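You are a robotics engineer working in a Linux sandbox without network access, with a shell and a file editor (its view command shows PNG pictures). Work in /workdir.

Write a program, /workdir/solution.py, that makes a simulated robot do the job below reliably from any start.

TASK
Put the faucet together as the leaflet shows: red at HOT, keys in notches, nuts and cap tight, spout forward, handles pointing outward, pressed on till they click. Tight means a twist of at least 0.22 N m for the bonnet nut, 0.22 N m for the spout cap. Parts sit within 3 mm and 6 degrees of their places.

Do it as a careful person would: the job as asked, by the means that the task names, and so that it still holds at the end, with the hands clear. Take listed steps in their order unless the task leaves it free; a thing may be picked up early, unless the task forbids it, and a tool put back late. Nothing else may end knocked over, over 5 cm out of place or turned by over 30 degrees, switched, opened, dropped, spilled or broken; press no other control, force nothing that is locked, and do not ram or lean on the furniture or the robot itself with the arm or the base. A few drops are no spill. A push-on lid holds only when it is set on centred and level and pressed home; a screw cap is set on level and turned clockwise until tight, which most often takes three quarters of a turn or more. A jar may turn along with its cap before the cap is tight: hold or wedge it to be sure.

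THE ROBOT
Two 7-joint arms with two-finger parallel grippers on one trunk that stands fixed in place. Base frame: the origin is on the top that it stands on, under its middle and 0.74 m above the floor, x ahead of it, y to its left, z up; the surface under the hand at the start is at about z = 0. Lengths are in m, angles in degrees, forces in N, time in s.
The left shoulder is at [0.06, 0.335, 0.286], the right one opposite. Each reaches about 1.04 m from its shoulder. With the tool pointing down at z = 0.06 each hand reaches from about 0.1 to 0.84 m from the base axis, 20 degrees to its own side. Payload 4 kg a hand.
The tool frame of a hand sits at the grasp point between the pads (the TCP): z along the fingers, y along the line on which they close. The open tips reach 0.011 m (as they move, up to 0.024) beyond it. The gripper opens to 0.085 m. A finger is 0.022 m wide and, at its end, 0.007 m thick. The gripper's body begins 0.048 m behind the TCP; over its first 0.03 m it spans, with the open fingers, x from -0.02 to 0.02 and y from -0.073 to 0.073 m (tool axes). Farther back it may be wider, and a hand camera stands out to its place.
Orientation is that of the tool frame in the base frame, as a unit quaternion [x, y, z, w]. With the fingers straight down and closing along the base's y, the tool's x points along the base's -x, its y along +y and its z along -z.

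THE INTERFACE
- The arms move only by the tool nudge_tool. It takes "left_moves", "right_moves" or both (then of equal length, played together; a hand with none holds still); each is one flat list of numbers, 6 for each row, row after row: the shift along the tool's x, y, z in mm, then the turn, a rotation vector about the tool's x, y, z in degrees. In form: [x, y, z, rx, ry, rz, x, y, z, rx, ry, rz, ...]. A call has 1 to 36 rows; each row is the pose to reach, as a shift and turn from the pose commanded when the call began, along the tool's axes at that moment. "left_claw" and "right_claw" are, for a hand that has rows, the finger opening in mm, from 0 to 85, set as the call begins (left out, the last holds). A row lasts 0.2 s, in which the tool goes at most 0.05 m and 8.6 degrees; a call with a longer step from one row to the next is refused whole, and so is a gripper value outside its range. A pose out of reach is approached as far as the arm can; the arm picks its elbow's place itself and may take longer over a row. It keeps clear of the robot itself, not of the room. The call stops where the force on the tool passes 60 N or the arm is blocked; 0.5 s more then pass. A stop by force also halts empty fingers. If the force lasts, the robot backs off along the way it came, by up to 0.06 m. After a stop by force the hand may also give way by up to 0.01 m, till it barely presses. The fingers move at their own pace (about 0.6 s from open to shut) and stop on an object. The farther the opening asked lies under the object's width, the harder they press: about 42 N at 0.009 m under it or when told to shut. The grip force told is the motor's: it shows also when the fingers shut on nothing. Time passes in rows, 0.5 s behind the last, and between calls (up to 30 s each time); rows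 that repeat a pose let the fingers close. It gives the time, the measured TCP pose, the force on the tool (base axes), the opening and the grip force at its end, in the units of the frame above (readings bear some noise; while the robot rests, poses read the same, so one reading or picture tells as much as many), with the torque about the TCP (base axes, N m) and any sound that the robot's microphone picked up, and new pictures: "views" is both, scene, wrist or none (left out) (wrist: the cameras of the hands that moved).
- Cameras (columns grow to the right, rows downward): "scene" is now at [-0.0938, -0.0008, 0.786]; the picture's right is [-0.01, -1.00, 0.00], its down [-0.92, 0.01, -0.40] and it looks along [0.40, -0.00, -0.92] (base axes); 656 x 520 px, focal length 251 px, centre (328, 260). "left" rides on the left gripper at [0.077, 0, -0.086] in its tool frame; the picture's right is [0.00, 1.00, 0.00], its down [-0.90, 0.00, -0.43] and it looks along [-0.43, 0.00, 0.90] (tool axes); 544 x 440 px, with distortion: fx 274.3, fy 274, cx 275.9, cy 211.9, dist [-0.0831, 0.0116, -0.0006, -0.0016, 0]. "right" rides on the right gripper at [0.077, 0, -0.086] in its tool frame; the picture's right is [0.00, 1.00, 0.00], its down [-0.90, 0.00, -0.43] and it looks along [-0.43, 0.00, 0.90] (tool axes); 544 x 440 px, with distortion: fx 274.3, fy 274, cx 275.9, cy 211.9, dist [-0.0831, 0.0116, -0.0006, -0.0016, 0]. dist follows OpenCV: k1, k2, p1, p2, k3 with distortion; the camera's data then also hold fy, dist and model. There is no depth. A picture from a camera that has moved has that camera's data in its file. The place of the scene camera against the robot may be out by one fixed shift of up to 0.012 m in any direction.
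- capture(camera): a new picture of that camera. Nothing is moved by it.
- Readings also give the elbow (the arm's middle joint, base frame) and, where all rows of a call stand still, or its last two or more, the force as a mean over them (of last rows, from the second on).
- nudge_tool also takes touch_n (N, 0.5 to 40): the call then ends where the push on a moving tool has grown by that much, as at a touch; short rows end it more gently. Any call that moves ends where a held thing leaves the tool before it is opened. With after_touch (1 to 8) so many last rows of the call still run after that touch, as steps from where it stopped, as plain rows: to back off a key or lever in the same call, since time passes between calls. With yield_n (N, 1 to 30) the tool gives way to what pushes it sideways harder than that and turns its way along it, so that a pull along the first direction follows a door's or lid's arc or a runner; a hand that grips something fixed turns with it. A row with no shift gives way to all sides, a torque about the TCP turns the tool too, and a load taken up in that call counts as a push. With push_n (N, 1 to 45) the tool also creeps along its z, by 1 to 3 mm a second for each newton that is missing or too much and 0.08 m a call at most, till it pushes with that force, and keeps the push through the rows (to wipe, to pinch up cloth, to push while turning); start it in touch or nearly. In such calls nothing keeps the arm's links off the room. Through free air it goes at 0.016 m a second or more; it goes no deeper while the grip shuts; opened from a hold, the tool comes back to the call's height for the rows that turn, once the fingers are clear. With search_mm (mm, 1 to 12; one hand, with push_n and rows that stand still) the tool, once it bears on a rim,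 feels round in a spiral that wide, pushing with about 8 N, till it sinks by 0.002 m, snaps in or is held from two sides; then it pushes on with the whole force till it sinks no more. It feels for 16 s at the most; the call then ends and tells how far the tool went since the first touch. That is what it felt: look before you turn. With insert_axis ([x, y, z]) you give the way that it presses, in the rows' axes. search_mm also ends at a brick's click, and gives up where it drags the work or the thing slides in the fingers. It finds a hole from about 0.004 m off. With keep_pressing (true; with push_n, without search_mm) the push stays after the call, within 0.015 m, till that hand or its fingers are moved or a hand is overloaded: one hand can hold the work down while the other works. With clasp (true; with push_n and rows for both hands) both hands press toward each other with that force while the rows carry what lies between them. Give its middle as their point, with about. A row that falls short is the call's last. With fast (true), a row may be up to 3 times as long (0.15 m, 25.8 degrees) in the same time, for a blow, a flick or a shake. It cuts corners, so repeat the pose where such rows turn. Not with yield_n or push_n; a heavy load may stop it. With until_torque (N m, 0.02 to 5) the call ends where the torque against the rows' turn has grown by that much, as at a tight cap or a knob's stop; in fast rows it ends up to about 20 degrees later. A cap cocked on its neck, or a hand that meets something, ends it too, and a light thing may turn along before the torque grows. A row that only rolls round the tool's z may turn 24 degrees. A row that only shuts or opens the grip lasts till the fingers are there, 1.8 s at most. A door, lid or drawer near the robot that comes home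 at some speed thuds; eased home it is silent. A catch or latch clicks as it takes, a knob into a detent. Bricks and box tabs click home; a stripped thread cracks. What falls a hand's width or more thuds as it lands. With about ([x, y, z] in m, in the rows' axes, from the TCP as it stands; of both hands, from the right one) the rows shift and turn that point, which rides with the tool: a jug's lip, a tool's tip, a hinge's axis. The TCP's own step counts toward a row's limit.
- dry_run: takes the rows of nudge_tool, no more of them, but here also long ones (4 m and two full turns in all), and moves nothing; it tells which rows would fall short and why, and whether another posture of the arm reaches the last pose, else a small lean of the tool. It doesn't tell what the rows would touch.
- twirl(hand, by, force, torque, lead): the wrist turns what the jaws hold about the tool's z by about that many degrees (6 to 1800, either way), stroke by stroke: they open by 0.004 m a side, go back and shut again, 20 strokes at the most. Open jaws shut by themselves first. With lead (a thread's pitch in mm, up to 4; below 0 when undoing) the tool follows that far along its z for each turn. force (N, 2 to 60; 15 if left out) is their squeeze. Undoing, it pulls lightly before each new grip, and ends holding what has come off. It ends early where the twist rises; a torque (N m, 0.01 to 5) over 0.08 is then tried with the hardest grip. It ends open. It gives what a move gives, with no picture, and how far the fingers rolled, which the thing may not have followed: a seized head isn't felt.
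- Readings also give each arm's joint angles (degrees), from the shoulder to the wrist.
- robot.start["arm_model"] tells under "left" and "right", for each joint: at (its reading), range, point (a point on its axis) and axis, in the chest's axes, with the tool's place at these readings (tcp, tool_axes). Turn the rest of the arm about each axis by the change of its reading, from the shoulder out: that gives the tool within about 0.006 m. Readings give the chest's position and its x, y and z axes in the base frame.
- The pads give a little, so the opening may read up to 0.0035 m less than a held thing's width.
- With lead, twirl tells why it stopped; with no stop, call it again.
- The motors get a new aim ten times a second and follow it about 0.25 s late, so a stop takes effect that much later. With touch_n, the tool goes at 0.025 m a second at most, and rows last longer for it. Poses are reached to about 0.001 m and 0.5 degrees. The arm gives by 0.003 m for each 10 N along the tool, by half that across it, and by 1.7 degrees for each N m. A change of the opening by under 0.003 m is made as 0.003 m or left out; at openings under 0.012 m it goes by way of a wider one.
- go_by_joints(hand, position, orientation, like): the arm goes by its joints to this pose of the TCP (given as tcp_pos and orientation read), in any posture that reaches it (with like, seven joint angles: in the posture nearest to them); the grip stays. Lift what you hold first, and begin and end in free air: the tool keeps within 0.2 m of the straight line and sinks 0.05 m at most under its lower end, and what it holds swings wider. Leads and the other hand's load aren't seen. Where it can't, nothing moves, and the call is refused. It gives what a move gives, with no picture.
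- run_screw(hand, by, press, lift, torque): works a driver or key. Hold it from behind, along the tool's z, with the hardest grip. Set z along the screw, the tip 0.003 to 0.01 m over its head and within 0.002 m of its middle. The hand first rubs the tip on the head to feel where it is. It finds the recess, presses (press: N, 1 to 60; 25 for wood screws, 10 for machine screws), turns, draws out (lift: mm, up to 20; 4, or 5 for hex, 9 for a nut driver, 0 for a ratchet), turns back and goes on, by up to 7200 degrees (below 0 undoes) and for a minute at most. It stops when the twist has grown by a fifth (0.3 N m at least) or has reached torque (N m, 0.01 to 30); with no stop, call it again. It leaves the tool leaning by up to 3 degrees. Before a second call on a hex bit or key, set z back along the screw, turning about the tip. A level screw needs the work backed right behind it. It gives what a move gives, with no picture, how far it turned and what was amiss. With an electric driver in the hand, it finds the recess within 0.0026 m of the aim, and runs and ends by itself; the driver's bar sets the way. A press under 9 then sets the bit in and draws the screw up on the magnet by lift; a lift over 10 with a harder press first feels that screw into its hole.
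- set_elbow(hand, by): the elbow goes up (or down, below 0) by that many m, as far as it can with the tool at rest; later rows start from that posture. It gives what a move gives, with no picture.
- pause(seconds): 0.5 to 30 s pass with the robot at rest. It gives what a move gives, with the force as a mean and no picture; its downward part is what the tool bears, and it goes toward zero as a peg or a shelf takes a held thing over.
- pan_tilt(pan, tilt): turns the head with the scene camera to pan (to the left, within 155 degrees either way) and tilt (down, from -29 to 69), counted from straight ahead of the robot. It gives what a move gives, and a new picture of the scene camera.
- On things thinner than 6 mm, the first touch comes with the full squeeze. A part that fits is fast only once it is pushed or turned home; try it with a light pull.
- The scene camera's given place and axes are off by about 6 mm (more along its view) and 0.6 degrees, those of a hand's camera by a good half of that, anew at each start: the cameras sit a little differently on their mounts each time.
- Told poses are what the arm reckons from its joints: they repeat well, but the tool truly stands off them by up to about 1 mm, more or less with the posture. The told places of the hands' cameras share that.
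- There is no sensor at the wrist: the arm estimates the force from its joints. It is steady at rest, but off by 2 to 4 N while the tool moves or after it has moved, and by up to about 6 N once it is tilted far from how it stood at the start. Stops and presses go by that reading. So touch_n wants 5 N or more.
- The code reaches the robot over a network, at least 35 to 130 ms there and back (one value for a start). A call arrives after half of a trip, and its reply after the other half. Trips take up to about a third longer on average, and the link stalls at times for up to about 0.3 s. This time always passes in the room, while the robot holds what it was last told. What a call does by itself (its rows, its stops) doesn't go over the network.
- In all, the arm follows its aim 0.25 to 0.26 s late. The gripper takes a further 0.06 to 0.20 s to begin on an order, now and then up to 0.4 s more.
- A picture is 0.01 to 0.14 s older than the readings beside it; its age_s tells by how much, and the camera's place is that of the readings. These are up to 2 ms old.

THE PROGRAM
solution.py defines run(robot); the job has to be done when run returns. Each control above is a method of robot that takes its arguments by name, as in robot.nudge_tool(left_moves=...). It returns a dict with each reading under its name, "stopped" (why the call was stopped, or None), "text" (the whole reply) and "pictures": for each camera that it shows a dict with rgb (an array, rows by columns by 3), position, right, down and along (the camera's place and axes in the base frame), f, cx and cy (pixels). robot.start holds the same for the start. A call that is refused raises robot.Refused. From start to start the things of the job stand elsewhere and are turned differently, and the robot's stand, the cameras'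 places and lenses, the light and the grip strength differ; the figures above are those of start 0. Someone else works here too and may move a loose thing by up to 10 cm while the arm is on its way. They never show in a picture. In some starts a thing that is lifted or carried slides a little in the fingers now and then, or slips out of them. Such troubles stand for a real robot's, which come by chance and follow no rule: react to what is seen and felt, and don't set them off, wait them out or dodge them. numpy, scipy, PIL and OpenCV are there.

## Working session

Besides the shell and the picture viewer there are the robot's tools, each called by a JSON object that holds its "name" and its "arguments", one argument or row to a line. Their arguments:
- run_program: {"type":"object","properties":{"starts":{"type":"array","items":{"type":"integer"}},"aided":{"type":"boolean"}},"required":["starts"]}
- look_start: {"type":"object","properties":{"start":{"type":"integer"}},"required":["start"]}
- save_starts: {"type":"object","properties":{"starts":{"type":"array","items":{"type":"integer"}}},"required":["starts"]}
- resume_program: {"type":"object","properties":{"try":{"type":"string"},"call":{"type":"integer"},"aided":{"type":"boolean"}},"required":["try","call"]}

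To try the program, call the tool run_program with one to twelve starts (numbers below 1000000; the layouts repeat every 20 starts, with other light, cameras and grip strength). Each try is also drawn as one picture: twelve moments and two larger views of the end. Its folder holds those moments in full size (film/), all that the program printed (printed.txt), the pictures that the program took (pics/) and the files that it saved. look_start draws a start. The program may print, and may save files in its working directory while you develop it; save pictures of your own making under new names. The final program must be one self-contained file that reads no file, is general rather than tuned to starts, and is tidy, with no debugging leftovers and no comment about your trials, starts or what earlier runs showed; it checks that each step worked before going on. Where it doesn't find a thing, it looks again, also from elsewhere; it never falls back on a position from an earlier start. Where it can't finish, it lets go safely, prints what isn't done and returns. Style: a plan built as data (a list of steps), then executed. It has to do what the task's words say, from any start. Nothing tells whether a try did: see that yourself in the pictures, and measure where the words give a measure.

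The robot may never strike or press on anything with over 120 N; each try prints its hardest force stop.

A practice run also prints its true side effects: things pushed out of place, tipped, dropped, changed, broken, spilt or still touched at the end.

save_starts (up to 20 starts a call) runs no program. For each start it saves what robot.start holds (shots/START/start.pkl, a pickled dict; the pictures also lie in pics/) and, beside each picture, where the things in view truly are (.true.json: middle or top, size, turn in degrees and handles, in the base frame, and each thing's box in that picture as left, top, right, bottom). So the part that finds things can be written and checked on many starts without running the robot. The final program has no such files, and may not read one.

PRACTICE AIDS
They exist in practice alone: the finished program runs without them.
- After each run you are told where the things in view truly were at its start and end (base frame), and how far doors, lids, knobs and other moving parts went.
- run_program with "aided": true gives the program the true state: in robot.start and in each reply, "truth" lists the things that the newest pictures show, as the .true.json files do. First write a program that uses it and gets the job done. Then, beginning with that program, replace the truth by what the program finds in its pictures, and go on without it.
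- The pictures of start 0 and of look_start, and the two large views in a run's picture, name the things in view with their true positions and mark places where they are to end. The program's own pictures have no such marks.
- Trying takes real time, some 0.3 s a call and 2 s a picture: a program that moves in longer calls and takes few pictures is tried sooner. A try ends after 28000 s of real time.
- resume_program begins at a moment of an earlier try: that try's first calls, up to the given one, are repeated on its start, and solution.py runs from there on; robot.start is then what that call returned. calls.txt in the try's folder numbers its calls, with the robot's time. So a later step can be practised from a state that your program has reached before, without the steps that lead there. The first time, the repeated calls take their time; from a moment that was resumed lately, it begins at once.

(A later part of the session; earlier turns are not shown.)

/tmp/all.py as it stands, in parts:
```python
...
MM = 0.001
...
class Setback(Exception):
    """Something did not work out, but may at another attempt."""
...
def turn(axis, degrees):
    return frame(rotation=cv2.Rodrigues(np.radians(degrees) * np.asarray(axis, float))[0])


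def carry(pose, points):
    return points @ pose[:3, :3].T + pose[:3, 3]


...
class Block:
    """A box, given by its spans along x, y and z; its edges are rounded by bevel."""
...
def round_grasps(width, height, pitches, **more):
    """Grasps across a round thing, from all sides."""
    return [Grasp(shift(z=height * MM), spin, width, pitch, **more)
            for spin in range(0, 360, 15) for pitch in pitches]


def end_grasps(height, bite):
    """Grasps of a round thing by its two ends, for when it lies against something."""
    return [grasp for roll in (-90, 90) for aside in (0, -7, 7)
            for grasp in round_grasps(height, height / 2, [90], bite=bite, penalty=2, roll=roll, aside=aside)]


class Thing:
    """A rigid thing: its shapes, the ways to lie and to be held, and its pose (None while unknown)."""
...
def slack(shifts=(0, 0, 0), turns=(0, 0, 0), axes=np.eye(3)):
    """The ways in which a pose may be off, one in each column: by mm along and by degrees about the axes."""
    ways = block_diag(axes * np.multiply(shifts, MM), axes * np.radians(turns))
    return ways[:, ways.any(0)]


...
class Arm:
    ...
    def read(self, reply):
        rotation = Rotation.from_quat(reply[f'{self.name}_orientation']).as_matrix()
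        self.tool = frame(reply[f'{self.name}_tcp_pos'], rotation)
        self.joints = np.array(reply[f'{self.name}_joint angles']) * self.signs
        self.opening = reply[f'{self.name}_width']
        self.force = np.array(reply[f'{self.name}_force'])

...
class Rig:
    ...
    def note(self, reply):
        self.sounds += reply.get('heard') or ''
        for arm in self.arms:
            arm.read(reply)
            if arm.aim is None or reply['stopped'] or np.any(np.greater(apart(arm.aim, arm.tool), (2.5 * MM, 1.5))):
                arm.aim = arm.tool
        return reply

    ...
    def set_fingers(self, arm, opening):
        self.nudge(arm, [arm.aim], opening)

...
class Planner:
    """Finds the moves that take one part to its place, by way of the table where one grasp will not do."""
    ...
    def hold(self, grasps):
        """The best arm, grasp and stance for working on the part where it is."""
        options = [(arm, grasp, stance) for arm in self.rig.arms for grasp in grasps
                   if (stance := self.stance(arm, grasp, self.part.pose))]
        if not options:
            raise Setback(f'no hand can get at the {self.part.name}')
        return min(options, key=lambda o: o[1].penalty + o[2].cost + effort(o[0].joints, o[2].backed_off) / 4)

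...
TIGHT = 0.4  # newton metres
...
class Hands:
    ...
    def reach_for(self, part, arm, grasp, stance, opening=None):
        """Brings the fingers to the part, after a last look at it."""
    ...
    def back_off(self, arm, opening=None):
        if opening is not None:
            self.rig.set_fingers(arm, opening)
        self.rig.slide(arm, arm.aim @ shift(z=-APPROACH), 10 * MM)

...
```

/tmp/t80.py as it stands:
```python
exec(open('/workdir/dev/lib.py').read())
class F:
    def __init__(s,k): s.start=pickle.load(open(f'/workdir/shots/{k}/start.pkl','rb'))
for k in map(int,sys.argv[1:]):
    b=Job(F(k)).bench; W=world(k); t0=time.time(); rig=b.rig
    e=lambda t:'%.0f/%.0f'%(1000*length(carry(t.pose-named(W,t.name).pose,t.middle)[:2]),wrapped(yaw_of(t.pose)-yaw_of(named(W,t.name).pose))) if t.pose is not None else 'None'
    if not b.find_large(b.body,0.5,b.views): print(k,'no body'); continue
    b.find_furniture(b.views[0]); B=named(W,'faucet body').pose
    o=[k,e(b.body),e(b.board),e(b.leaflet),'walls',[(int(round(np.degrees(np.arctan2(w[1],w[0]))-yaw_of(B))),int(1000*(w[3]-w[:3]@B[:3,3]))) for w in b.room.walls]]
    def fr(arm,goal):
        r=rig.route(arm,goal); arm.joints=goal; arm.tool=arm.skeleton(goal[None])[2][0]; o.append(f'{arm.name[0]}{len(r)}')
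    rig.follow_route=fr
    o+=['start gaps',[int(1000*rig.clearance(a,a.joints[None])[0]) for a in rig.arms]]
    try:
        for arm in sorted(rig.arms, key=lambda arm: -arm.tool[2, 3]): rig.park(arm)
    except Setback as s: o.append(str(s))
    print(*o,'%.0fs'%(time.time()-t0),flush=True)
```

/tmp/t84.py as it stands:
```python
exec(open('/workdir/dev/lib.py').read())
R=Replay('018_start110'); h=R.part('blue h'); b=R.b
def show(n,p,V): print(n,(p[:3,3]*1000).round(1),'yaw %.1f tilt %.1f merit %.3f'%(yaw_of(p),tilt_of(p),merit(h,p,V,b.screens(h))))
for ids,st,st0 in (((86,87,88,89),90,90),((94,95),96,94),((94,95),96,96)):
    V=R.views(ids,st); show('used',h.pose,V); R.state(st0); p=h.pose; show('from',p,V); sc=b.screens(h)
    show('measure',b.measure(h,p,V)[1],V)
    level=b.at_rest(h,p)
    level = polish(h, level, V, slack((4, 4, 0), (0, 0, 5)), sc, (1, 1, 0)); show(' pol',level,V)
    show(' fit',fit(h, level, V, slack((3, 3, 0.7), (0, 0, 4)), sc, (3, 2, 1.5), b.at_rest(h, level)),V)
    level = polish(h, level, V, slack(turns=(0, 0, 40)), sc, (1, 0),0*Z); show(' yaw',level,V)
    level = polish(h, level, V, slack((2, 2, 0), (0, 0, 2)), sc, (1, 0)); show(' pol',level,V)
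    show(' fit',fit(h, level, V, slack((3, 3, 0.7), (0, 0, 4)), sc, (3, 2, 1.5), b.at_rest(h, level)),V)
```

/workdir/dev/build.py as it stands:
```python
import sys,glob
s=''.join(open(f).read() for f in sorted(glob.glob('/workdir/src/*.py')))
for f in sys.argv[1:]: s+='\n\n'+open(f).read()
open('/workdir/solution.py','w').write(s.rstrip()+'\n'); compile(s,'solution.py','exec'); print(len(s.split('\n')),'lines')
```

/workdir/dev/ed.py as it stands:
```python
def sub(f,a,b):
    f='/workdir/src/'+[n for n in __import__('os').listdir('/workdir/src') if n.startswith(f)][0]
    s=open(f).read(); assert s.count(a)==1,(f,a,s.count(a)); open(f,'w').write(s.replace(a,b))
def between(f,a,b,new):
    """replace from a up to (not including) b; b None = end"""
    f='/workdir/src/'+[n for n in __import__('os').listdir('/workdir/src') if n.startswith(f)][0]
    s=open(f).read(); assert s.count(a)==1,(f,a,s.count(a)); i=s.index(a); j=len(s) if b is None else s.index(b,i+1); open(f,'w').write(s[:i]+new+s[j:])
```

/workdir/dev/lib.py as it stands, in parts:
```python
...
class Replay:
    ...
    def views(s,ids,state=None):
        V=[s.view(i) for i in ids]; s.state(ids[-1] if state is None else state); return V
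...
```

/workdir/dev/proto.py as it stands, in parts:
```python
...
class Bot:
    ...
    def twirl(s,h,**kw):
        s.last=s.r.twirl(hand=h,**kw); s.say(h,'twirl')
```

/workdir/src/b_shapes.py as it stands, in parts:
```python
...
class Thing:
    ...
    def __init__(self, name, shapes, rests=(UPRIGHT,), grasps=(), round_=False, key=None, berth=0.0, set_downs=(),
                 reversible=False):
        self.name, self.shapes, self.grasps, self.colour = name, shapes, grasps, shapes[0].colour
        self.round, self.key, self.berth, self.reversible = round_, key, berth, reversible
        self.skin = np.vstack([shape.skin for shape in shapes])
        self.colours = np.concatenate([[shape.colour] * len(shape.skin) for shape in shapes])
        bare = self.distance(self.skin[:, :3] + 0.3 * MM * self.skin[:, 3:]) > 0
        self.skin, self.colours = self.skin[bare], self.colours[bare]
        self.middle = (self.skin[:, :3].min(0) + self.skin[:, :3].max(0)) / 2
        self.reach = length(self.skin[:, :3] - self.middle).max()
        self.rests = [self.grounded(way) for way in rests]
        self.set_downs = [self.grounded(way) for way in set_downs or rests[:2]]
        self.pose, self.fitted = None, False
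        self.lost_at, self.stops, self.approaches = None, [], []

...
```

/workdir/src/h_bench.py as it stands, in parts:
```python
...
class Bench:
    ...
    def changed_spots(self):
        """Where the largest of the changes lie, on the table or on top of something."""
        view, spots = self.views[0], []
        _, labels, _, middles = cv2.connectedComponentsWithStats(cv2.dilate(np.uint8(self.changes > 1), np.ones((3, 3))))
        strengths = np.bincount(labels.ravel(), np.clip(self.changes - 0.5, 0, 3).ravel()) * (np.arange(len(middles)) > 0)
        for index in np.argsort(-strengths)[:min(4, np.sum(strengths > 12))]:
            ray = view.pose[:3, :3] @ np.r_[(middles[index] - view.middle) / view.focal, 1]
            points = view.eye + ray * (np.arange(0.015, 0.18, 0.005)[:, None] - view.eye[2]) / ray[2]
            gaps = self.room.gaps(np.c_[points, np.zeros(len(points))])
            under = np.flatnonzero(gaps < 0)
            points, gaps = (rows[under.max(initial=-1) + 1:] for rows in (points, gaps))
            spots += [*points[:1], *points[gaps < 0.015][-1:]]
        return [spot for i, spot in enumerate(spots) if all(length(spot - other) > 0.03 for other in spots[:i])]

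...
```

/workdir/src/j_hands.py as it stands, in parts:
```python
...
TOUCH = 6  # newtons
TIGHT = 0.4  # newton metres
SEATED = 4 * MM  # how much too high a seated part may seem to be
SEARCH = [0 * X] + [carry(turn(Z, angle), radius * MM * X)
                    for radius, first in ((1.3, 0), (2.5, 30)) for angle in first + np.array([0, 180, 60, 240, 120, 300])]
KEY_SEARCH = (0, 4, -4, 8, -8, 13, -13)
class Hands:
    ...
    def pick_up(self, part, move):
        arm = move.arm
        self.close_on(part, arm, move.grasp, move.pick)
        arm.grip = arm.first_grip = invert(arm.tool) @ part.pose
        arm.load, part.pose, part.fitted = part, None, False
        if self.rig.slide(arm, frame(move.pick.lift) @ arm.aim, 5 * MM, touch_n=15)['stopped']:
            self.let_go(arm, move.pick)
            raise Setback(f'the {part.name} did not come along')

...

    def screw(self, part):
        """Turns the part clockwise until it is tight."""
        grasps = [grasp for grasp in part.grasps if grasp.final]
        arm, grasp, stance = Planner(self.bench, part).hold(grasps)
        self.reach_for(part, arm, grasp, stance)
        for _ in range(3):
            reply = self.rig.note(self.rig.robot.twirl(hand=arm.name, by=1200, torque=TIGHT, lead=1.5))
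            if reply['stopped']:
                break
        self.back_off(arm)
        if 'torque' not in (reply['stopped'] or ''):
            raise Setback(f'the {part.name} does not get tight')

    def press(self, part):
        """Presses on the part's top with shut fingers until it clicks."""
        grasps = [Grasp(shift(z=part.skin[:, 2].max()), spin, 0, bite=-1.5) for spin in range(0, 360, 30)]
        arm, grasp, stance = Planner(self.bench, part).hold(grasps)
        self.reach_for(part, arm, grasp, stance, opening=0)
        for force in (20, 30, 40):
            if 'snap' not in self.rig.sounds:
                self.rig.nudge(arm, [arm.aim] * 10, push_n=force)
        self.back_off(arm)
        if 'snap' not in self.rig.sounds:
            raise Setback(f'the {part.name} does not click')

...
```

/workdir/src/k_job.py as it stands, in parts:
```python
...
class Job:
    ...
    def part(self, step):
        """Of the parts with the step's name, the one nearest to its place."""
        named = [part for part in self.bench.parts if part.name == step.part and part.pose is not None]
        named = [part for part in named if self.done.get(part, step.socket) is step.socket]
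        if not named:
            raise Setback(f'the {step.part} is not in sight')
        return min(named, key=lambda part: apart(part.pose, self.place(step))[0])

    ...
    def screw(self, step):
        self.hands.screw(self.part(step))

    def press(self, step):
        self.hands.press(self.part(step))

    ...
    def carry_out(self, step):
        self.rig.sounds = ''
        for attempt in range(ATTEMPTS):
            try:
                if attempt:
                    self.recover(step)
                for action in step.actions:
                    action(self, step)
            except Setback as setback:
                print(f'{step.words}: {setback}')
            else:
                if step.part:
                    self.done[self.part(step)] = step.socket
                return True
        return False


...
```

```bash
cd /workdir && python3 - <<'E'
exec(open('/workdir/dev/ed.py').read())
between('j','''    def screw(self, part):''','''    def press(self, part):''','''    def screw(self, part):
        """Turns the part clockwise until it is tight. One that binds too soon is cocked, and is undone again."""
        arm, grasp, stance = Planner(self.bench, part).hold([grasp for grasp in part.grasps if grasp.final])
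        self.reach_for(part, arm, grasp, stance)
        for _ in range(3):
            reply = self.rig.note(self.rig.robot.twirl(hand=arm.name, by=1200, torque=TIGHT, lead=LEAD))
            part.screwed += reply['fingers rolled']
            if reply['stopped']:
                break
        binds = 'torque' in (reply['stopped'] or '')
        if binds and part.screwed < 360:
            self.rig.note(self.rig.robot.twirl(hand=arm.name, by=-part.screwed - 90, lead=-LEAD))
            self.rig.set_fingers(arm, stance.opening)
            part.screwed = 0
        self.back_off(arm)
        if not (binds and part.screwed):
            raise Setback(f'the {part.name} does not get tight')

''')
sub('j','''TIGHT = 0.4  # newton metres
''','''TIGHT = 0.4  # newton metres
LEAD = 1.5  # the threads' pitch in mm
''')
sub('j','''        arm.load, part.pose, part.fitted = part, None, False
''','''        arm.load, part.pose, part.fitted, part.screwed = part, None, False, 0
''')
sub('b','''        self.pose, self.fitted = None, False
''','''        self.pose, self.fitted, self.screwed = None, False, 0
''')
sub('k','''            except Setback as setback:''','''            except (Setback, ValueError, self.rig.robot.Refused) as setback:''')
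E
awk 'length>120{print FILENAME":"FNR": "$0}' src/*.py
```

```text
src/c_models.py:30:               + round_grasps(38.5, 14, [-135, 135, 180]) + round_grasps(38.5, 12, [-90, 90], bite=6) + end_grasps(24, 0))
src/c_models.py:71:               + round_grasps(39.5, 16, [-135, 135, 180]) + round_grasps(39.5, 13, [-90, 90], bite=6) + end_grasps(34, 6))
src/c_models.py:129:     return Thing('fingers', [Block('pale', (10.9, 11), span, (-26.8, 7.25)) for span in ((-49.25, -44.2), (44.2, 49.25))])
src/e_match.py:82:     own = [slack((0.4, 0.4, 0.4), (0.1, 0.1, 0.1))] * len(views) + [slack((0.2, 0.2, 0.2), (0.3, 0.3, 0.1))] * bool(fingers)
src/h_bench.py:167:         """Looks until all parts are found: at doubtful spots, then wherever no close view has been, from a centre out."""
src/h_bench.py:357:         _, labels, _, middles = cv2.connectedComponentsWithStats(cv2.dilate(np.uint8(self.changes > 1), np.ones((3, 3))))
src/h_bench.py:358:         strengths = np.bincount(labels.ravel(), np.clip(self.changes - 0.5, 0, 3).ravel()) * (np.arange(len(middles)) > 0)
src/i_plan.py:10:     """How an arm stands to hold a part at a pose: its tool pose there, the way to lift, the postures before and after."""
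src/j_hands.py:10:                     for radius, first in ((1.3, 0), (2.5, 30)) for angle in first + np.array([0, 180, 60, 240, 120, 300])]
```

```bash
cd /workdir && python3 - <<'E'
exec(open('/workdir/dev/ed.py').read())
sub('c','''round_grasps(38.5, 12, [-90, 90], bite=6) + end_grasps(24, 0))''','''round_grasps(38.5, 12, [-90, 90], bite=6)
              + end_grasps(24, 0))''')
sub('c','''round_grasps(39.5, 13, [-90, 90], bite=6) + end_grasps(34, 6))''','''round_grasps(39.5, 13, [-90, 90], bite=6)
              + end_grasps(34, 6))''')
sub('c','''    return Thing('fingers', [Block('pale', (10.9, 11), span, (-26.8, 7.25)) for span in ((-49.25, -44.2), (44.2, 49.25))])''','''    spans = (-49.25, -44.2), (44.2, 49.25)
    return Thing('fingers', [Block('pale', (10.9, 11), span, (-26.8, 7.25)) for span in spans])''')
sub('e','''    own = [slack((0.4, 0.4, 0.4), (0.1, 0.1, 0.1))] * len(views) + [slack((0.2, 0.2, 0.2), (0.3, 0.3, 0.1))] * bool(fingers)
''','''    own = [slack((0.4, 0.4, 0.4), (0.1, 0.1, 0.1))] * len(views)
    own += [slack((0.2, 0.2, 0.2), (0.3, 0.3, 0.1))] if fingers else []
''')
sub('h','''"""Looks until all parts are found: at doubtful spots, then wherever no close view has been, from a centre out."""''','''"""Looks until all parts are found: at doubtful spots, then where no close view has been, from a centre out."""''')
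sub('h','''        view, spots = self.views[0], []
        _, labels, _, middles = cv2.connectedComponentsWithStats(cv2.dilate(np.uint8(self.changes > 1), np.ones((3, 3))))
        strengths = np.bincount(labels.ravel(), np.clip(self.changes - 0.5, 0, 3).ravel()) * (np.arange(len(middles)) > 0)
''','''        view, spots, changed = self.views[0], [], cv2.dilate(np.uint8(self.changes > 1), np.ones((3, 3)))
        _, labels, _, middles = cv2.connectedComponentsWithStats(changed)
        strengths = np.bincount(labels.ravel(), (np.clip(self.changes - 0.5, 0, 3) * changed).ravel())
''')
sub('i','''"""How an arm stands to hold a part at a pose: its tool pose there, the way to lift, the postures before and after."""''','''"""How an arm holds a part at a pose: its tool pose there, the way to lift, the postures before and after."""''')
sub('j','''SEARCH = [0 * X] + [carry(turn(Z, angle), radius * MM * X)
                    for radius, first in ((1.3, 0), (2.5, 30)) for angle in first + np.array([0, 180, 60, 240, 120, 300])]''','''SEARCH = [0 * X] + [carry(turn(Z, first + angle), radius * MM * X)
                    for radius, first in ((1.3, 0), (2.5, 30)) for angle in (0, 180, 60, 240, 120, 300)]''')
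E
awk 'length>120{print FILENAME":"FNR": "$0}' src/*.py; echo 115 151 7 15 | xargs -P 2 -n 2 python3 /tmp/t80.py; echo 0:60 19:54 | xargs -P 2 -n 1 python3 /tmp/t77.py; python3 /tmp/t84.py | grep measure; python3 dev/build.py dev/trace.py
```

```text
7 14/-1 28/-1 45/-5 walls [(-1, 305), (89, 729)] start gaps [29, 50] l2 r2 6s
115 7/-1 2/-0 8/-1 walls [(-1, 279), (89, 690), (-91, 763)] start gaps [29, 50] l3 r2 6s
15 10/1 37/1 8/1 walls [(1, 308), (91, 688), (-89, 832)] start gaps [-10, 50] r2 l3 7s
151 11/-0 9/-0 14/-1 walls [(0, 281), (90, 695)] start gaps [-2, 50] r2 l2 6s
0:60 59 ['bonnet nut'] [(array([ 0.5, -0.6, -1.2]), 90, 90)] 5 views 13
19:54 54 ['bonnet nut'] [(array([ 0.6, -0.7,  0.6]), 42, 42)] 5 views 19 
    rummage bonnet nut [340.  -6. 125.] 0.67 x0.92 tilt 42 True 8s
measure [354.8  94.6   8.9] yaw 175.1 tilt 0.0 merit 0.711
measure [354.7  94.6   8.9] yaw 175.0 tilt 0.0 merit 0.681
measure [354.7  94.6   8.9] yaw 175.0 tilt 0.0 merit 0.681
2257 lines
```

{"name": "run_program", "arguments": {
  "starts": [200,202,203,204,206,209,212,215,216]
}}

```text
start 200: the program ran to its end; ended at 1058 s after 356 calls; force stops 0; side effects: none; picture: runs/020_start200/film.png
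truly, at the start (base frame, m): red cartridge middle [0.168, -0.235, 0.031], turned -60.0 degrees; blue cartridge middle [0.193, 0.121, 0.04], turned -6.0 degrees; bearing ring middle [0.17, -0.031, 0.013], turned 165.0 degrees; spout middle [0.261, 0.301, 0.032], turned 79.0 degrees; bonnet nut middle [0.377, 0.074, 0.021], turned -170.0 degrees; hot handle middle [0.366, 0.14, 0.026], turned 0.0 degrees; bonnet nut middle [0.323, 0.065, 0.021], turned 90.0 degrees; cold handle middle [0.1, 0.167, 0.013], turned -92.0 degrees; spout cap middle [0.262, 0.047, 0.026], turned -21.0 degrees; leaflet middle [0.544, 0.08, 0.133], turned -90.0 degrees; faucet body middle [0.35, -0.26, 0.071], turned -90.0 degrees; faucet parts board middle [0.285, 0.1, 0.031], turned -90.0 degrees
truly, at the end (base frame, m): bearing ring middle [0.35, -0.26, 0.076], turned -122.0 degrees; spout middle [0.262, -0.259, 0.13], turned -91.0 degrees; bonnet nut middle [0.35, -0.361, 0.1], turned 167.0 degrees; hot handle middle [0.351, -0.131, 0.13], turned -90.0 degrees; bonnet nut middle [0.35, -0.158, 0.1], turned 19.0 degrees; cold handle middle [0.35, -0.389, 0.13], turned 90.0 degrees; spout cap middle [0.35, -0.26, 0.147], turned -15.0 degrees
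The faucet is put together.

start 202: the program ran to its end; ended at 1166 s after 428 calls; force stops 0; side effects: none; picture: runs/020_start202/film.png
truly, at the start (base frame, m): red cartridge middle [0.435, 0.463, 0.031], turned -40.0 degrees; blue cartridge middle [0.129, 0.153, 0.031], turned -141.0 degrees; diverter valve middle [0.252, 0.15, 0.029], turned -122.0 degrees; bearing ring middle [0.2, -0.036, 0.004], turned 73.0 degrees; spout middle [0.347, 0.378, 0.059], turned -90.0 degrees; bonnet nut middle [0.434, 0.242, 0.021], turned -70.0 degrees; hot handle middle [0.408, 0.304, 0.026], turned 0.0 degrees; bonnet nut middle [0.365, 0.229, 0.021], turned 90.0 degrees; cold handle middle [0.297, 0.299, 0.026], turned -14.0 degrees; spout cap middle [0.209, 0.202, 0.026], turned 68.0 degrees; leaflet middle [0.592, 0.216, 0.133], turned -90.0 degrees; faucet body middle [0.4, -0.11, 0.071], turned -90.0 degrees; faucet parts board middle [0.327, 0.263, 0.031], turned -90.0 degrees
truly, at the end (base frame, m): bearing ring middle [0.399, -0.11, 0.076], turned 159.0 degrees; spout middle [0.311, -0.108, 0.13], turned -91.0 degrees; bonnet nut middle [0.4, -0.212, 0.1], turned -107.0 degrees; hot handle middle [0.399, 0.018, 0.13], turned -90.0 degrees; bonnet nut middle [0.4, -0.009, 0.1], turned 99.0 degrees; cold handle middle [0.4, -0.238, 0.13], turned 90.0 degrees; spout cap middle [0.4, -0.11, 0.147], turned 57.0 degrees
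blue handle clicked on at COLD, outward: the blue handle does not go on
The faucet is put together.

start 203: the program ran to its end; ended at 1336 s after 455 calls; force stops 0; side effects: none; picture: runs/020_start203/film.png
truly, at the start (base frame, m): red cartridge middle [0.222, 0.103, 0.04], turned 105.0 degrees; blue cartridge middle [0.426, 0.021, 0.019], turned 176.0 degrees; diverter valve middle [0.294, 0.136, 0.029], turned -65.0 degrees; bearing ring middle [0.131, 0.105, 0.004], turned -32.0 degrees; spout middle [0.34, 0.396, 0.036], turned 30.0 degrees; bonnet nut middle [0.436, 0.178, 0.021], turned 56.0 degrees; hot handle middle [0.431, 0.252, 0.026], turned -23.0 degrees; bonnet nut middle [0.348, 0.145, 0.021], turned -73.0 degrees; cold handle middle [0.28, 0.24, 0.026], turned 0.0 degrees; spout cap middle [0.226, 0.161, 0.026], turned 102.0 degrees; faucet body middle [0.4, -0.16, 0.071], turned -90.0 degrees; leaflet middle [0.594, 0.18, 0.133], turned -90.0 degrees; faucet parts board middle [0.335, 0.2, 0.031], turned -90.0 degrees
truly, at the end (base frame, m): spout middle [0.312, -0.16, 0.13], turned -91.0 degrees; bonnet nut middle [0.4, -0.261, 0.1], turned -69.0 degrees; hot handle middle [0.401, -0.031, 0.13], turned -90.0 degrees; bonnet nut middle [0.4, -0.058, 0.1], turned -128.0 degrees; cold handle middle [0.4, -0.289, 0.13], turned 90.0 degrees; spout cap middle [0.4, -0.16, 0.147], turned 100.0 degrees
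blue cartridge into COLD, key in the notch: the fingers missed the blue cartridge
The faucet is put together.

start 204: the program ran to its end; ended at 1087 s after 340 calls; force stops 0; side effects: none; picture: runs/020_start204/film.png
truly, at the start (base frame, m): red cartridge middle [0.355, 0.063, 0.04], turned 82.0 degrees; blue cartridge middle [0.275, 0.337, 0.031], turned -54.0 degrees; diverter valve middle [0.385, 0.343, 0.02], turned -117.0 degrees; bearing ring middle [0.181, -0.004, 0.012], turned 83.0 degrees; spout middle [0.306, 0.265, 0.059], turned -90.0 degrees; bonnet nut middle [0.399, 0.115, 0.021], turned 90.0 degrees; hot handle middle [0.366, 0.19, 0.026], turned 0.0 degrees; bonnet nut middle [0.307, 0.129, 0.021], turned -138.0 degrees; cold handle middle [0.015, 0.14, 0.017], turned 64.0 degrees; spout cap middle [0.213, 0.084, 0.026], turned 19.0 degrees; leaflet middle [0.544, 0.13, 0.133], turned -90.0 degrees; faucet parts board middle [0.285, 0.15, 0.031], turned -90.0 degrees; faucet body middle [0.35, -0.21, 0.071], turned -90.0 degrees
truly, at the end (base frame, m): spout middle [0.262, -0.209, 0.13], turned -91.0 degrees; bonnet nut middle [0.35, -0.108, 0.1], turned 100.0 degrees; hot handle middle [0.35, -0.082, 0.13], turned -90.0 degrees; bonnet nut middle [0.35, -0.311, 0.1], turned -180.0 degrees; cold handle middle [0.35, -0.338, 0.13], turned 89.0 degrees; spout cap middle [0.35, -0.21, 0.147], turned 12.0 degrees
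The faucet is put together.

start 206: the program ran to its end; ended at 1720 s after 618 calls; force stops 0; side effects: none; picture: runs/020_start206/film.png
truly, at the start (base frame, m): red cartridge middle [0.521, 0.329, 0.031], turned -127.0 degrees; blue cartridge middle [0.456, 0.029, 0.04], turned -179.0 degrees; diverter valve middle [0.344, 0.27, 0.029], turned 32.0 degrees; bearing ring middle [0.145, 0.096, 0.004], turned 16.0 degrees; spout middle [0.496, 0.211, 0.059], turned -137.0 degrees; bonnet nut middle [0.361, 0.031, 0.021], turned 38.0 degrees; hot handle middle [0.482, 0.117, 0.026], turned -47.0 degrees; bonnet nut middle [0.398, 0.096, 0.021], turned 43.0 degrees; cold handle middle [0.389, 0.216, 0.026], turned -47.0 degrees; spout cap middle [0.278, 0.098, 0.026], turned -31.0 degrees; leaflet middle [0.582, -0.045, 0.133], turned -135.0 degrees; faucet parts board middle [0.398, 0.148, 0.031], turned -137.0 degrees; faucet body middle [0.205, -0.148, 0.071], turned -135.0 degrees
truly, at the end (base frame, m): bearing ring middle [0.205, -0.148, 0.076], turned 28.0 degrees; spout middle [0.143, -0.085, 0.13], turned -136.0 degrees; bonnet nut middle [0.276, -0.077, 0.1], turned 1.0 degrees; hot handle middle [0.295, -0.057, 0.13], turned -135.0 degrees; bonnet nut middle [0.133, -0.22, 0.1], turned -55.0 degrees; cold handle middle [0.113, -0.239, 0.13], turned 45.0 degrees; spout cap middle [0.204, -0.148, 0.147], turned 90.0 degrees
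bonnet nut tight at COLD: the left arm was stopped: stopped (left hand): the held thing left the tool; the commanded pose is now the measured one
spout cap tight: the left arm was stopped: stopped (left hand): the held thing left the tool; the commanded pose is now the measured one
spout cap tight: the right arm was stopped: stopped (right hand): the held thing left the tool; the commanded pose is now the measured one
spout cap tight: the spout cap does not go on
blue handle clicked on at COLD, outward: the blue handle is not where it was
The faucet is put together.

start 209: the program ran to its end; ended at 1114 s after 362 calls; force stops 0; side effects: none; picture: runs/020_start209/film.png
truly, at the start (base frame, m): red cartridge middle [0.333, -0.035, 0.012], turned 2.0 degrees; blue cartridge middle [0.362, 0.048, 0.04], turned -140.0 degrees; diverter valve middle [0.125, -0.06, 0.02], turned -86.0 degrees; bearing ring middle [0.25, 0.126, 0.013], turned 146.0 degrees; spout middle [0.337, 0.269, 0.059], turned -88.0 degrees; bonnet nut middle [0.418, 0.119, 0.021], turned -121.0 degrees; hot handle middle [0.399, 0.196, 0.026], turned 2.0 degrees; bonnet nut middle [0.339, 0.143, 0.021], turned 98.0 degrees; cold handle middle [0.263, 0.192, 0.026], turned 2.0 degrees; spout cap middle [0.268, 0.054, 0.026], turned 62.0 degrees; faucet body middle [0.4, -0.21, 0.071], turned -90.0 degrees; leaflet middle [0.587, 0.062, 0.133], turned -88.0 degrees; faucet parts board middle [0.319, 0.154, 0.031], turned -88.0 degrees
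truly, at the end (base frame, m): red cartridge middle [0.4, -0.111, 0.103], turned -91.0 degrees; bearing ring middle [0.4, -0.21, 0.076], turned 141.0 degrees; spout middle [0.312, -0.209, 0.13], turned -91.0 degrees; bonnet nut middle [0.4, -0.109, 0.1], turned -108.0 degrees; hot handle middle [0.4, -0.082, 0.13], turned -90.0 degrees; bonnet nut middle [0.4, -0.312, 0.1], turned -33.0 degrees; cold handle middle [0.4, -0.338, 0.13], turned 90.0 degrees; spout cap middle [0.4, -0.21, 0.147], turned 62.0 degrees
The faucet is put together.

start 212: the program ran to its end; ended at 1095 s after 356 calls; force stops 0; side effects: none; picture: runs/020_start212/film.png
truly, at the start (base frame, m): red cartridge middle [0.301, 0.072, 0.04], turned 120.0 degrees; blue cartridge middle [0.462, 0.021, 0.04], turned -52.0 degrees; bearing ring middle [0.256, -0.127, 0.004], turned 132.0 degrees; spout middle [0.356, 0.265, 0.059], turned -90.0 degrees; bonnet nut middle [0.448, 0.083, 0.021], turned 41.0 degrees; hot handle middle [0.416, 0.19, 0.026], turned 0.0 degrees; bonnet nut middle [0.326, 0.171, 0.021], turned 65.0 degrees; cold handle middle [0.197, 0.224, 0.026], turned -63.0 degrees; spout cap middle [0.233, 0.105, 0.026], turned -105.0 degrees; faucet body middle [0.4, -0.21, 0.071], turned -90.0 degrees; leaflet middle [0.594, 0.13, 0.133], turned -90.0 degrees; faucet parts board middle [0.335, 0.15, 0.031], turned -90.0 degrees
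truly, at the end (base frame, m): spout middle [0.312, -0.209, 0.13], turned -91.0 degrees; bonnet nut middle [0.4, -0.108, 0.1], turned -25.0 degrees; hot handle middle [0.399, -0.082, 0.13], turned -89.0 degrees; bonnet nut middle [0.4, -0.311, 0.1], turned 58.0 degrees; cold handle middle [0.4, -0.338, 0.13], turned 90.0 degrees; spout cap middle [0.4, -0.21, 0.147], turned -131.0 degrees
The faucet is put together.

start 215: the program ran to its end; ended at 1030 s after 344 calls; force stops 0; side effects: none; picture: runs/020_start215/film.png
truly, at the start (base frame, m): red cartridge middle [0.17, -0.198, 0.031], turned 153.0 degrees; blue cartridge middle [0.243, 0.03, 0.04], turned -72.0 degrees; diverter valve middle [0.413, 0.302, 0.02], turned -176.0 degrees; bearing ring middle [0.335, 0.34, 0.004], turned 103.0 degrees; spout middle [0.356, 0.215, 0.059], turned -90.0 degrees; bonnet nut middle [0.424, 0.04, 0.021], turned 96.0 degrees; hot handle middle [0.416, 0.14, 0.026], turned 0.0 degrees; bonnet nut middle [0.358, 0.056, 0.021], turned -54.0 degrees; cold handle middle [0.28, 0.14, 0.026], turned 0.0 degrees; spout cap middle [0.297, 0.065, 0.026], turned 90.0 degrees; leaflet middle [0.6, 0.063, 0.133], turned -90.0 degrees; faucet body middle [0.4, -0.26, 0.071], turned -90.0 degrees; faucet parts board middle [0.335, 0.1, 0.031], turned -90.0 degrees
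truly, at the end (base frame, m): red cartridge middle [0.399, -0.161, 0.103], turned -91.0 degrees; bearing ring middle [0.401, -0.26, 0.076], turned 22.0 degrees; spout middle [0.312, -0.26, 0.13], turned -91.0 degrees; bonnet nut middle [0.4, -0.158, 0.1], turned 45.0 degrees; hot handle middle [0.399, -0.132, 0.13], turned -90.0 degrees; bonnet nut middle [0.4, -0.361, 0.1], turned 157.0 degrees; cold handle middle [0.401, -0.388, 0.13], turned 90.0 degrees; spout cap middle [0.4, -0.26, 0.147], turned -21.0 degrees
The faucet is put together.

start 216: the program ran to its end; ended at 945 s after 322 calls; force stops 0; side effects: none; picture: runs/020_start216/film.png
truly, at the start (base frame, m): red cartridge middle [0.227, 0.474, 0.031], turned 19.0 degrees; blue cartridge middle [0.517, 0.253, 0.04], turned -6.0 degrees; diverter valve middle [0.583, 0.392, 0.029], turned 75.0 degrees; bearing ring middle [0.65, 0.561, 0.004], turned 18.0 degrees; spout middle [0.652, 0.43, 0.059], turned -135.0 degrees; bonnet nut middle [0.611, 0.259, 0.021], turned 45.0 degrees; hot handle middle [0.641, 0.335, 0.026], turned -45.0 degrees; bonnet nut middle [0.448, 0.268, 0.021], turned 49.0 degrees; cold handle middle [0.519, 0.479, 0.026], turned -35.0 degrees; spout cap middle [0.484, 0.339, 0.026], turned 134.0 degrees; faucet body middle [0.346, 0.064, 0.071], turned -135.0 degrees; faucet parts board middle [0.555, 0.364, 0.031], turned -135.0 degrees
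truly, at the end (base frame, m): spout middle [0.284, 0.126, 0.13], turned -136.0 degrees; bonnet nut middle [0.275, -0.008, 0.1], turned 6.0 degrees; hot handle middle [0.437, 0.154, 0.13], turned -135.0 degrees; bonnet nut middle [0.418, 0.135, 0.1], turned 22.0 degrees; cold handle middle [0.256, -0.027, 0.13], turned 46.0 degrees; spout cap middle [0.346, 0.064, 0.147], turned 135.0 degrees
The faucet is put together.
```

```bash
cd /workdir; sed -n '/BLUE HANDLE/,$p' runs/020_start202/trace.txt | grep -v "nudge_tool stopped" | cut -c1-130 | awk 'NR<16||NR>56'; echo; sed -n '/SPOUT CAP/,/SPOUT FORW/p' runs/020_start206/trace.txt | grep -v "nudge_tool stopped\|socket" | cut -c1-130; echo;  sed -n '/BLUE CART/,/BONNET/p' runs/020_start203/trace.txt | cut -c1-130
```

```text
 944.2 #294 BLUE HANDLE CLICKED ON AT COLD, OUTWARD [wall 1495 cpu 147 rss 368]
 956.9 #299   inspect blue handle v75 v76 0.64 at [323.1 292.2   9.4] tilt 0  
 956.9 #299   move right final cost 3.4 lean 0>0 open 37
 972.5 #305   confirm v77 0.73 
 977.7 #308   closed 12.9/12.7
 992.9 #314   grip v78 0.54 z 146.2 moved [-1.4 -0.   7.4  0.   7.9 -0.1] 
 992.9 #314   socket [-0.7  0.3  0. ] 0.86 
 996.8 #317   grip v79 0.36 z 138.9 moved [ 2.5 -0.1 -7.1 -0.  -7.7  0. ] 
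 996.8 #317   lowered 24.6
 998.4 #319   grip v80 0.54 z 147.9 moved [-1.8  0.2  7.   0.   8.5 -0. ] 
 998.4 #319   socket [-0.7  0.3 -0. ] 0.87 
1001.8 #322   grip v81 0.54 z 131.2 moved [-2.2 -0.2  1.1  0.  -1.5 -0. ] 
1001.8 #322   lowered 16.9
1003.7 #324   grip v82 0.36 z 162.6 moved [ 3.3 -0.1 -8.4 -0.  -7.3  0.1] 
1003.7 #324   socket [-0.4  0.3 -0. ] 0.87 
1062.9 #377   lowered 21.1
1064.9 #378 SETBACK the blue handle does not go on
1071.7 #382   grip v104 0.44 z 29.5 moved [ 1.3  0.1 -0.1 -0.  -0.2  0.1] 
1100.0 #394   found; missing [] v107 cpu 179
1110.0 #399   inspect blue handle v108 v109 0.67 at [143.8   0.8  -0.1] tilt 0  
1110.0 #399   move right final cost 3.3 lean 0>0 open 37
1120.0 #403   confirm v110 0.80 
1125.2 #406   closed 12.9/12.7
1132.8 #410   grip v111 0.47 z 153.7 moved [-0.7 -0.7 -0.6  0.  -0.6 -0.1] 
1132.8 #410   socket [-0.5  0.4  0. ] 0.88 
1137.4 #413   grip v112 0.52 z 116.6 moved [ 0.7 -0.1  1.5 -0.   1.9  0. ] 
1137.4 #413   lowered 2.2
1148.9 #420   inspect blue handle v113 v114 0.69 at [ 400.4 -210.6  114.8] tilt 0  
1154.0 #423   confirm v115 0.77 
1160.6 #426     nudge_tool None snap  [-4.4, -1.3, 19.8]
1162.4 #427 HANDS CLEAR [wall 1939 cpu 186 rss 368]
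1166.1 #428 END wall 1944 cpu 186 {'go_by_joints': [129.0, 468.0, 504.0], 'pan_tilt': [2.0, 5.0, 2.0], 'capture': [114.0, 158.0, 0

 813.7 #262 SPOUT CAP TIGHT [wall 1370 cpu 140 rss 379]
 826.0 #266   inspect spout cap v72 v73 0.70 at [277.4  98.2   9.3] tilt 0  
 826.0 #266   move left final cost 3.3 lean 0>0 open 64
 837.7 #269   confirm v74 0.67 
 842.8 #272   closed 39.6/39.5
 847.2 #274     go_by_joints stopped (left hand): the held thing left the tool; the commanded pose  thud 
 847.2 #274 SETBACK the left arm was stopped: stopped (left hand): the held thing left the tool; the commanded pose is now the mea
 872.6 #286 SETBACK no free way for the left arm
 884.1 #293   found; missing [] v79 cpu 149
 892.8 #298     rummage spout cap v81 v80 [271.4 106.   26. ] 0.78 
 892.8 #298   inspect spout cap v80 v81 0.78 at [272.5 107.3  42.4] tilt 180  
 892.8 #298   move right to [178.5  44.7  20. ] tilt 90 cost 8.1 lean 45>45 open 64
 935.9 #304   confirm v82 0.85 
 941.6 #307   closed 38.9/39.5
 949.7 #310     go_by_joints stopped (right hand): the held thing left the tool; the commanded pose  
 949.7 #310 SETBACK the right arm was stopped: stopped (right hand): the held thing left the tool; the commanded pose is now the m
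 979.2 #323   found; missing [] v87 cpu 193
 987.4 #327   inspect spout cap v88 v89 0.68 at [257.9  46.    1.3] tilt 0  
 987.4 #327   move left final cost 3.6 lean 0>0 open 64
1001.9 #333   confirm v90 0.53 
1007.5 #336   closed 40.0/39.5
1013.9 #340   grip v91 0.52 z 177.5 moved [-2.7 -0.  -3.5 -0.   3.9  0. ] 
1017.1 #342   lowered 26.0
1018.0 #344   grip v92 0.47 z 174.3 moved [-0.1 -0.  -0.5  0.   0.1 -0. ] 
1021.5 #346   lowered 26.3
1022.5 #348   grip v93 0.48 z 173.4 moved [-0.3  0.1  0.7  0.  -0.3 -0. ] 
1025.9 #350   lowered 25.7
1026.8 #352   grip v94 0.47 z 173.8 moved [ 0.1 -0.4  0.1  0.  -0.3  0. ] 
1030.2 #354   lowered 25.6
1031.1 #356   grip v95 0.37 z 169.7 moved [ 2.6  1.1  3.3 -0.1 -3.1  0. ] 
1034.7 #358   lowered 22.1
1035.8 #360   grip v96 0.48 z 177.0 moved [-2.6 -0.8 -3.7 -0.   3.8  0. ] 
1039.0 #362   lowered 26.2
1039.9 #364   grip v97 0.34 z 169.5 moved [ 2.8  0.8  3.7  0.  -3.7 -0. ] 
1043.4 #366   lowered 22.0
1044.6 #368   grip v98 0.48 z 177.3 moved [-2.9 -0.9 -3.7  0.   3.4 -0. ] 
1048.0 #370   lowered 25.7
1048.9 #372   grip v99 0.46 z 173.9 moved [ 0.3 -0.   0.1 -0.1  0.5  0. ] 
1052.3 #374   lowered 26.0
1053.2 #376   grip v100 0.48 z 173.8 moved [-0.4 -0.2 -0.   0.  -0.   0. ] 
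1056.7 #378   lowered 26.0
1057.7 #380   grip v101 0.48 z 173.3 moved [-0.4 -0.1  0.4 -0.1 -2.1  0. ] 
1061.0 #382   lowered 25.6
1062.0 #384   grip v102 0.36 z 170.2 moved [ 3.5  1.2  3.3  0.2 -1.6 -0. ] 
1065.4 #386   lowered 21.8
1066.5 #388   grip v103 0.50 z 177.2 moved [-3.1 -1.1 -3.2 -0.2  3.6  0. ] 
1069.9 #390   lowered 25.4
1070.9 #391 SETBACK the spout cap does not go on
1077.2 #395   grip v104 0.51 z 33.3 moved [ 0.  -0.  -0.4 -0.2  0.1  0. ] 
1107.1 #408   found; missing [] v107 cpu 219
1118.0 #413     rummage spout cap v109 v108 [170.1  30.   17. ] 0.78 
1118.0 #413   inspect spout cap v108 v109 0.78 at [171.1  29.9  33.1] tilt 180  
1118.0 #413   move right to [184.7  38.5  20. ] tilt 90 cost 8.6 lean 45>45 open 64
1161.6 #419   confirm v110 0.66 
1167.2 #422   closed 39.6/39.5
1179.0 #425   grip v111 0.63 z 49.2 moved [ 0.5  0.3  0.2  0.  -0.6 -0. ] 
1196.9 #435     rummage spout cap v113 v112 [169.3  30.1  20. ] 0.65 
1196.9 #435   inspect spout cap v113 v112 0.48 at [185.6  36.9  17.8] tilt 90  
1196.9 #435   move right to [184.7  21.5  20. ] tilt 90 cost 5.1 lean 0>0 open 64
1221.8 #438   confirm v114 0.68 
1227.5 #441   closed 40.0/39.5
1233.0 #444   grip v115 0.70 z 50.0 moved [ 0.6 -0.1  0.3 -0.  -1.1  0.1] 
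1252.7 #453     rummage spout cap v117 v116 [169.5  29.7  20. ] 0.59 
1252.7 #453   inspect spout cap v116 v117 0.59 at [190.1  31.5  17.7] tilt 90  
1252.7 #453   move right to [170.  30.   0.] tilt 0 cost 11.6 lean 47>45 open 64
1271.6 #457   confirm v118 0.80 
1277.5 #460   closed 39.6/39.5
1290.3 #464   grip v119 0.70 z 30.5 moved [ 0.3  0.4  0.2 -0.   0.1  0. ] 
1305.2 #473   inspect spout cap v120 v121 0.70 at [170.8  29.3  -0.2] tilt 0  
1305.2 #473   move left final cost 3.4 lean 0>0 open 64
1321.0 #480   confirm v122 0.57 
1326.6 #483   closed 39.6/39.5
1333.4 #487   grip v123 0.53 z 173.4 moved [-0.2  0.3 -0.2  0.   0.1  0. ] 
1338.1 #489   lowered 1.0
1347.6 #496   inspect spout cap v124 v125 0.72 at [ 204.  -148.3  135. ] tilt 0  
1352.0 #499   confirm v126 0.76 
1418.8 #502     twirl None  840.0
1457.2 #503     twirl the twist at the wrist rose to the torque asked for  244.0
1458.8 #504 SPOUT FORWARD [wall 2566 cpu 317 rss 379]

 198.9 #56 BLUE CARTRIDGE INTO COLD, KEY IN THE NOTCH [wall 755 cpu 201 rss 378]
 205.3 #60   inspect blue cartridge v19 v20 0.68 at [428.9  49.2   7.8] tilt 71  
 205.3 #60   move left to [256.1 -44.9   9.7] tilt 90 cost 8.5 lean 19>0 open 34
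 227.8 #66   confirm v21 0.77 
 235.8 #71 SETBACK the fingers missed the blue cartridge
 256.4 #79   found; missing [] v24 cpu 219
 265.4 #84     rummage blue cartridge v26 v25 [427.8  21.4  17.6] 0.65 
 265.4 #84   inspect blue cartridge v26 v25 0.65 at [427.3  49.7   9.1] tilt 70  
 265.4 #84   move left to [256.1 -44.9   9.7] tilt 90 cost 11.2 lean 21>0 open 34
 294.1 #87   confirm v27 0.79 
 299.2 #90   closed 9.9/10.0
 306.4 #94   grip v28 0.59 z 39.1 moved [ 0.2  1.   0.5 -0.   0.5 -0.1] 
 310.6 #96     nudge_tool stopped in row 8 (left hand): touchch   [0.9, 0.0, 2.6]
 320.7 #103   inspect blue cartridge v29 v30 0.67 at [252.1 -38.7   9.9] tilt 90  
 320.7 #103   move left to [230. -60.   0.] tilt 0 cost 10.2 lean 45>45 open 34
 333.2 #107   confirm v31 0.82 
 338.4 #110   closed 9.9/10.0
 353.3 #115   grip v32 0.45 z 29.8 moved [-0.2 -0.3 -0.  -0.  -0.  -0. ] 
 357.3 #117     nudge_tool stopped in row 8 (left hand): touchch   [-0.1, 1.0, 0.3]
 368.0 #124   inspect blue cartridge v33 v34 0.74 at [230.  -60.2   0.4] tilt 0  
 368.0 #124   move right final cost 3.3 lean 0>0 open 34
 393.2 #130   confirm v35 0.76 
 398.8 #133   closed 9.9/10.0
 406.2 #137   grip v36 0.57 z 116.7 moved [-0.4 -0.8 -0.1  0.1 -0.2 -0.6] 
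 406.2 #137   socket [-0.8 -0.4 -0.3] 0.77 
 410.7 #139   lowered 0.8
 422.1 #146   inspect blue cartridge v37 v38 0.68 at [ 400.3 -262.7   72.2] tilt 0 NOKEY 
 422.1 #146 BONNET NUT TIGHT AT HOT [wall 1011 cpu 255 rss 378]
```

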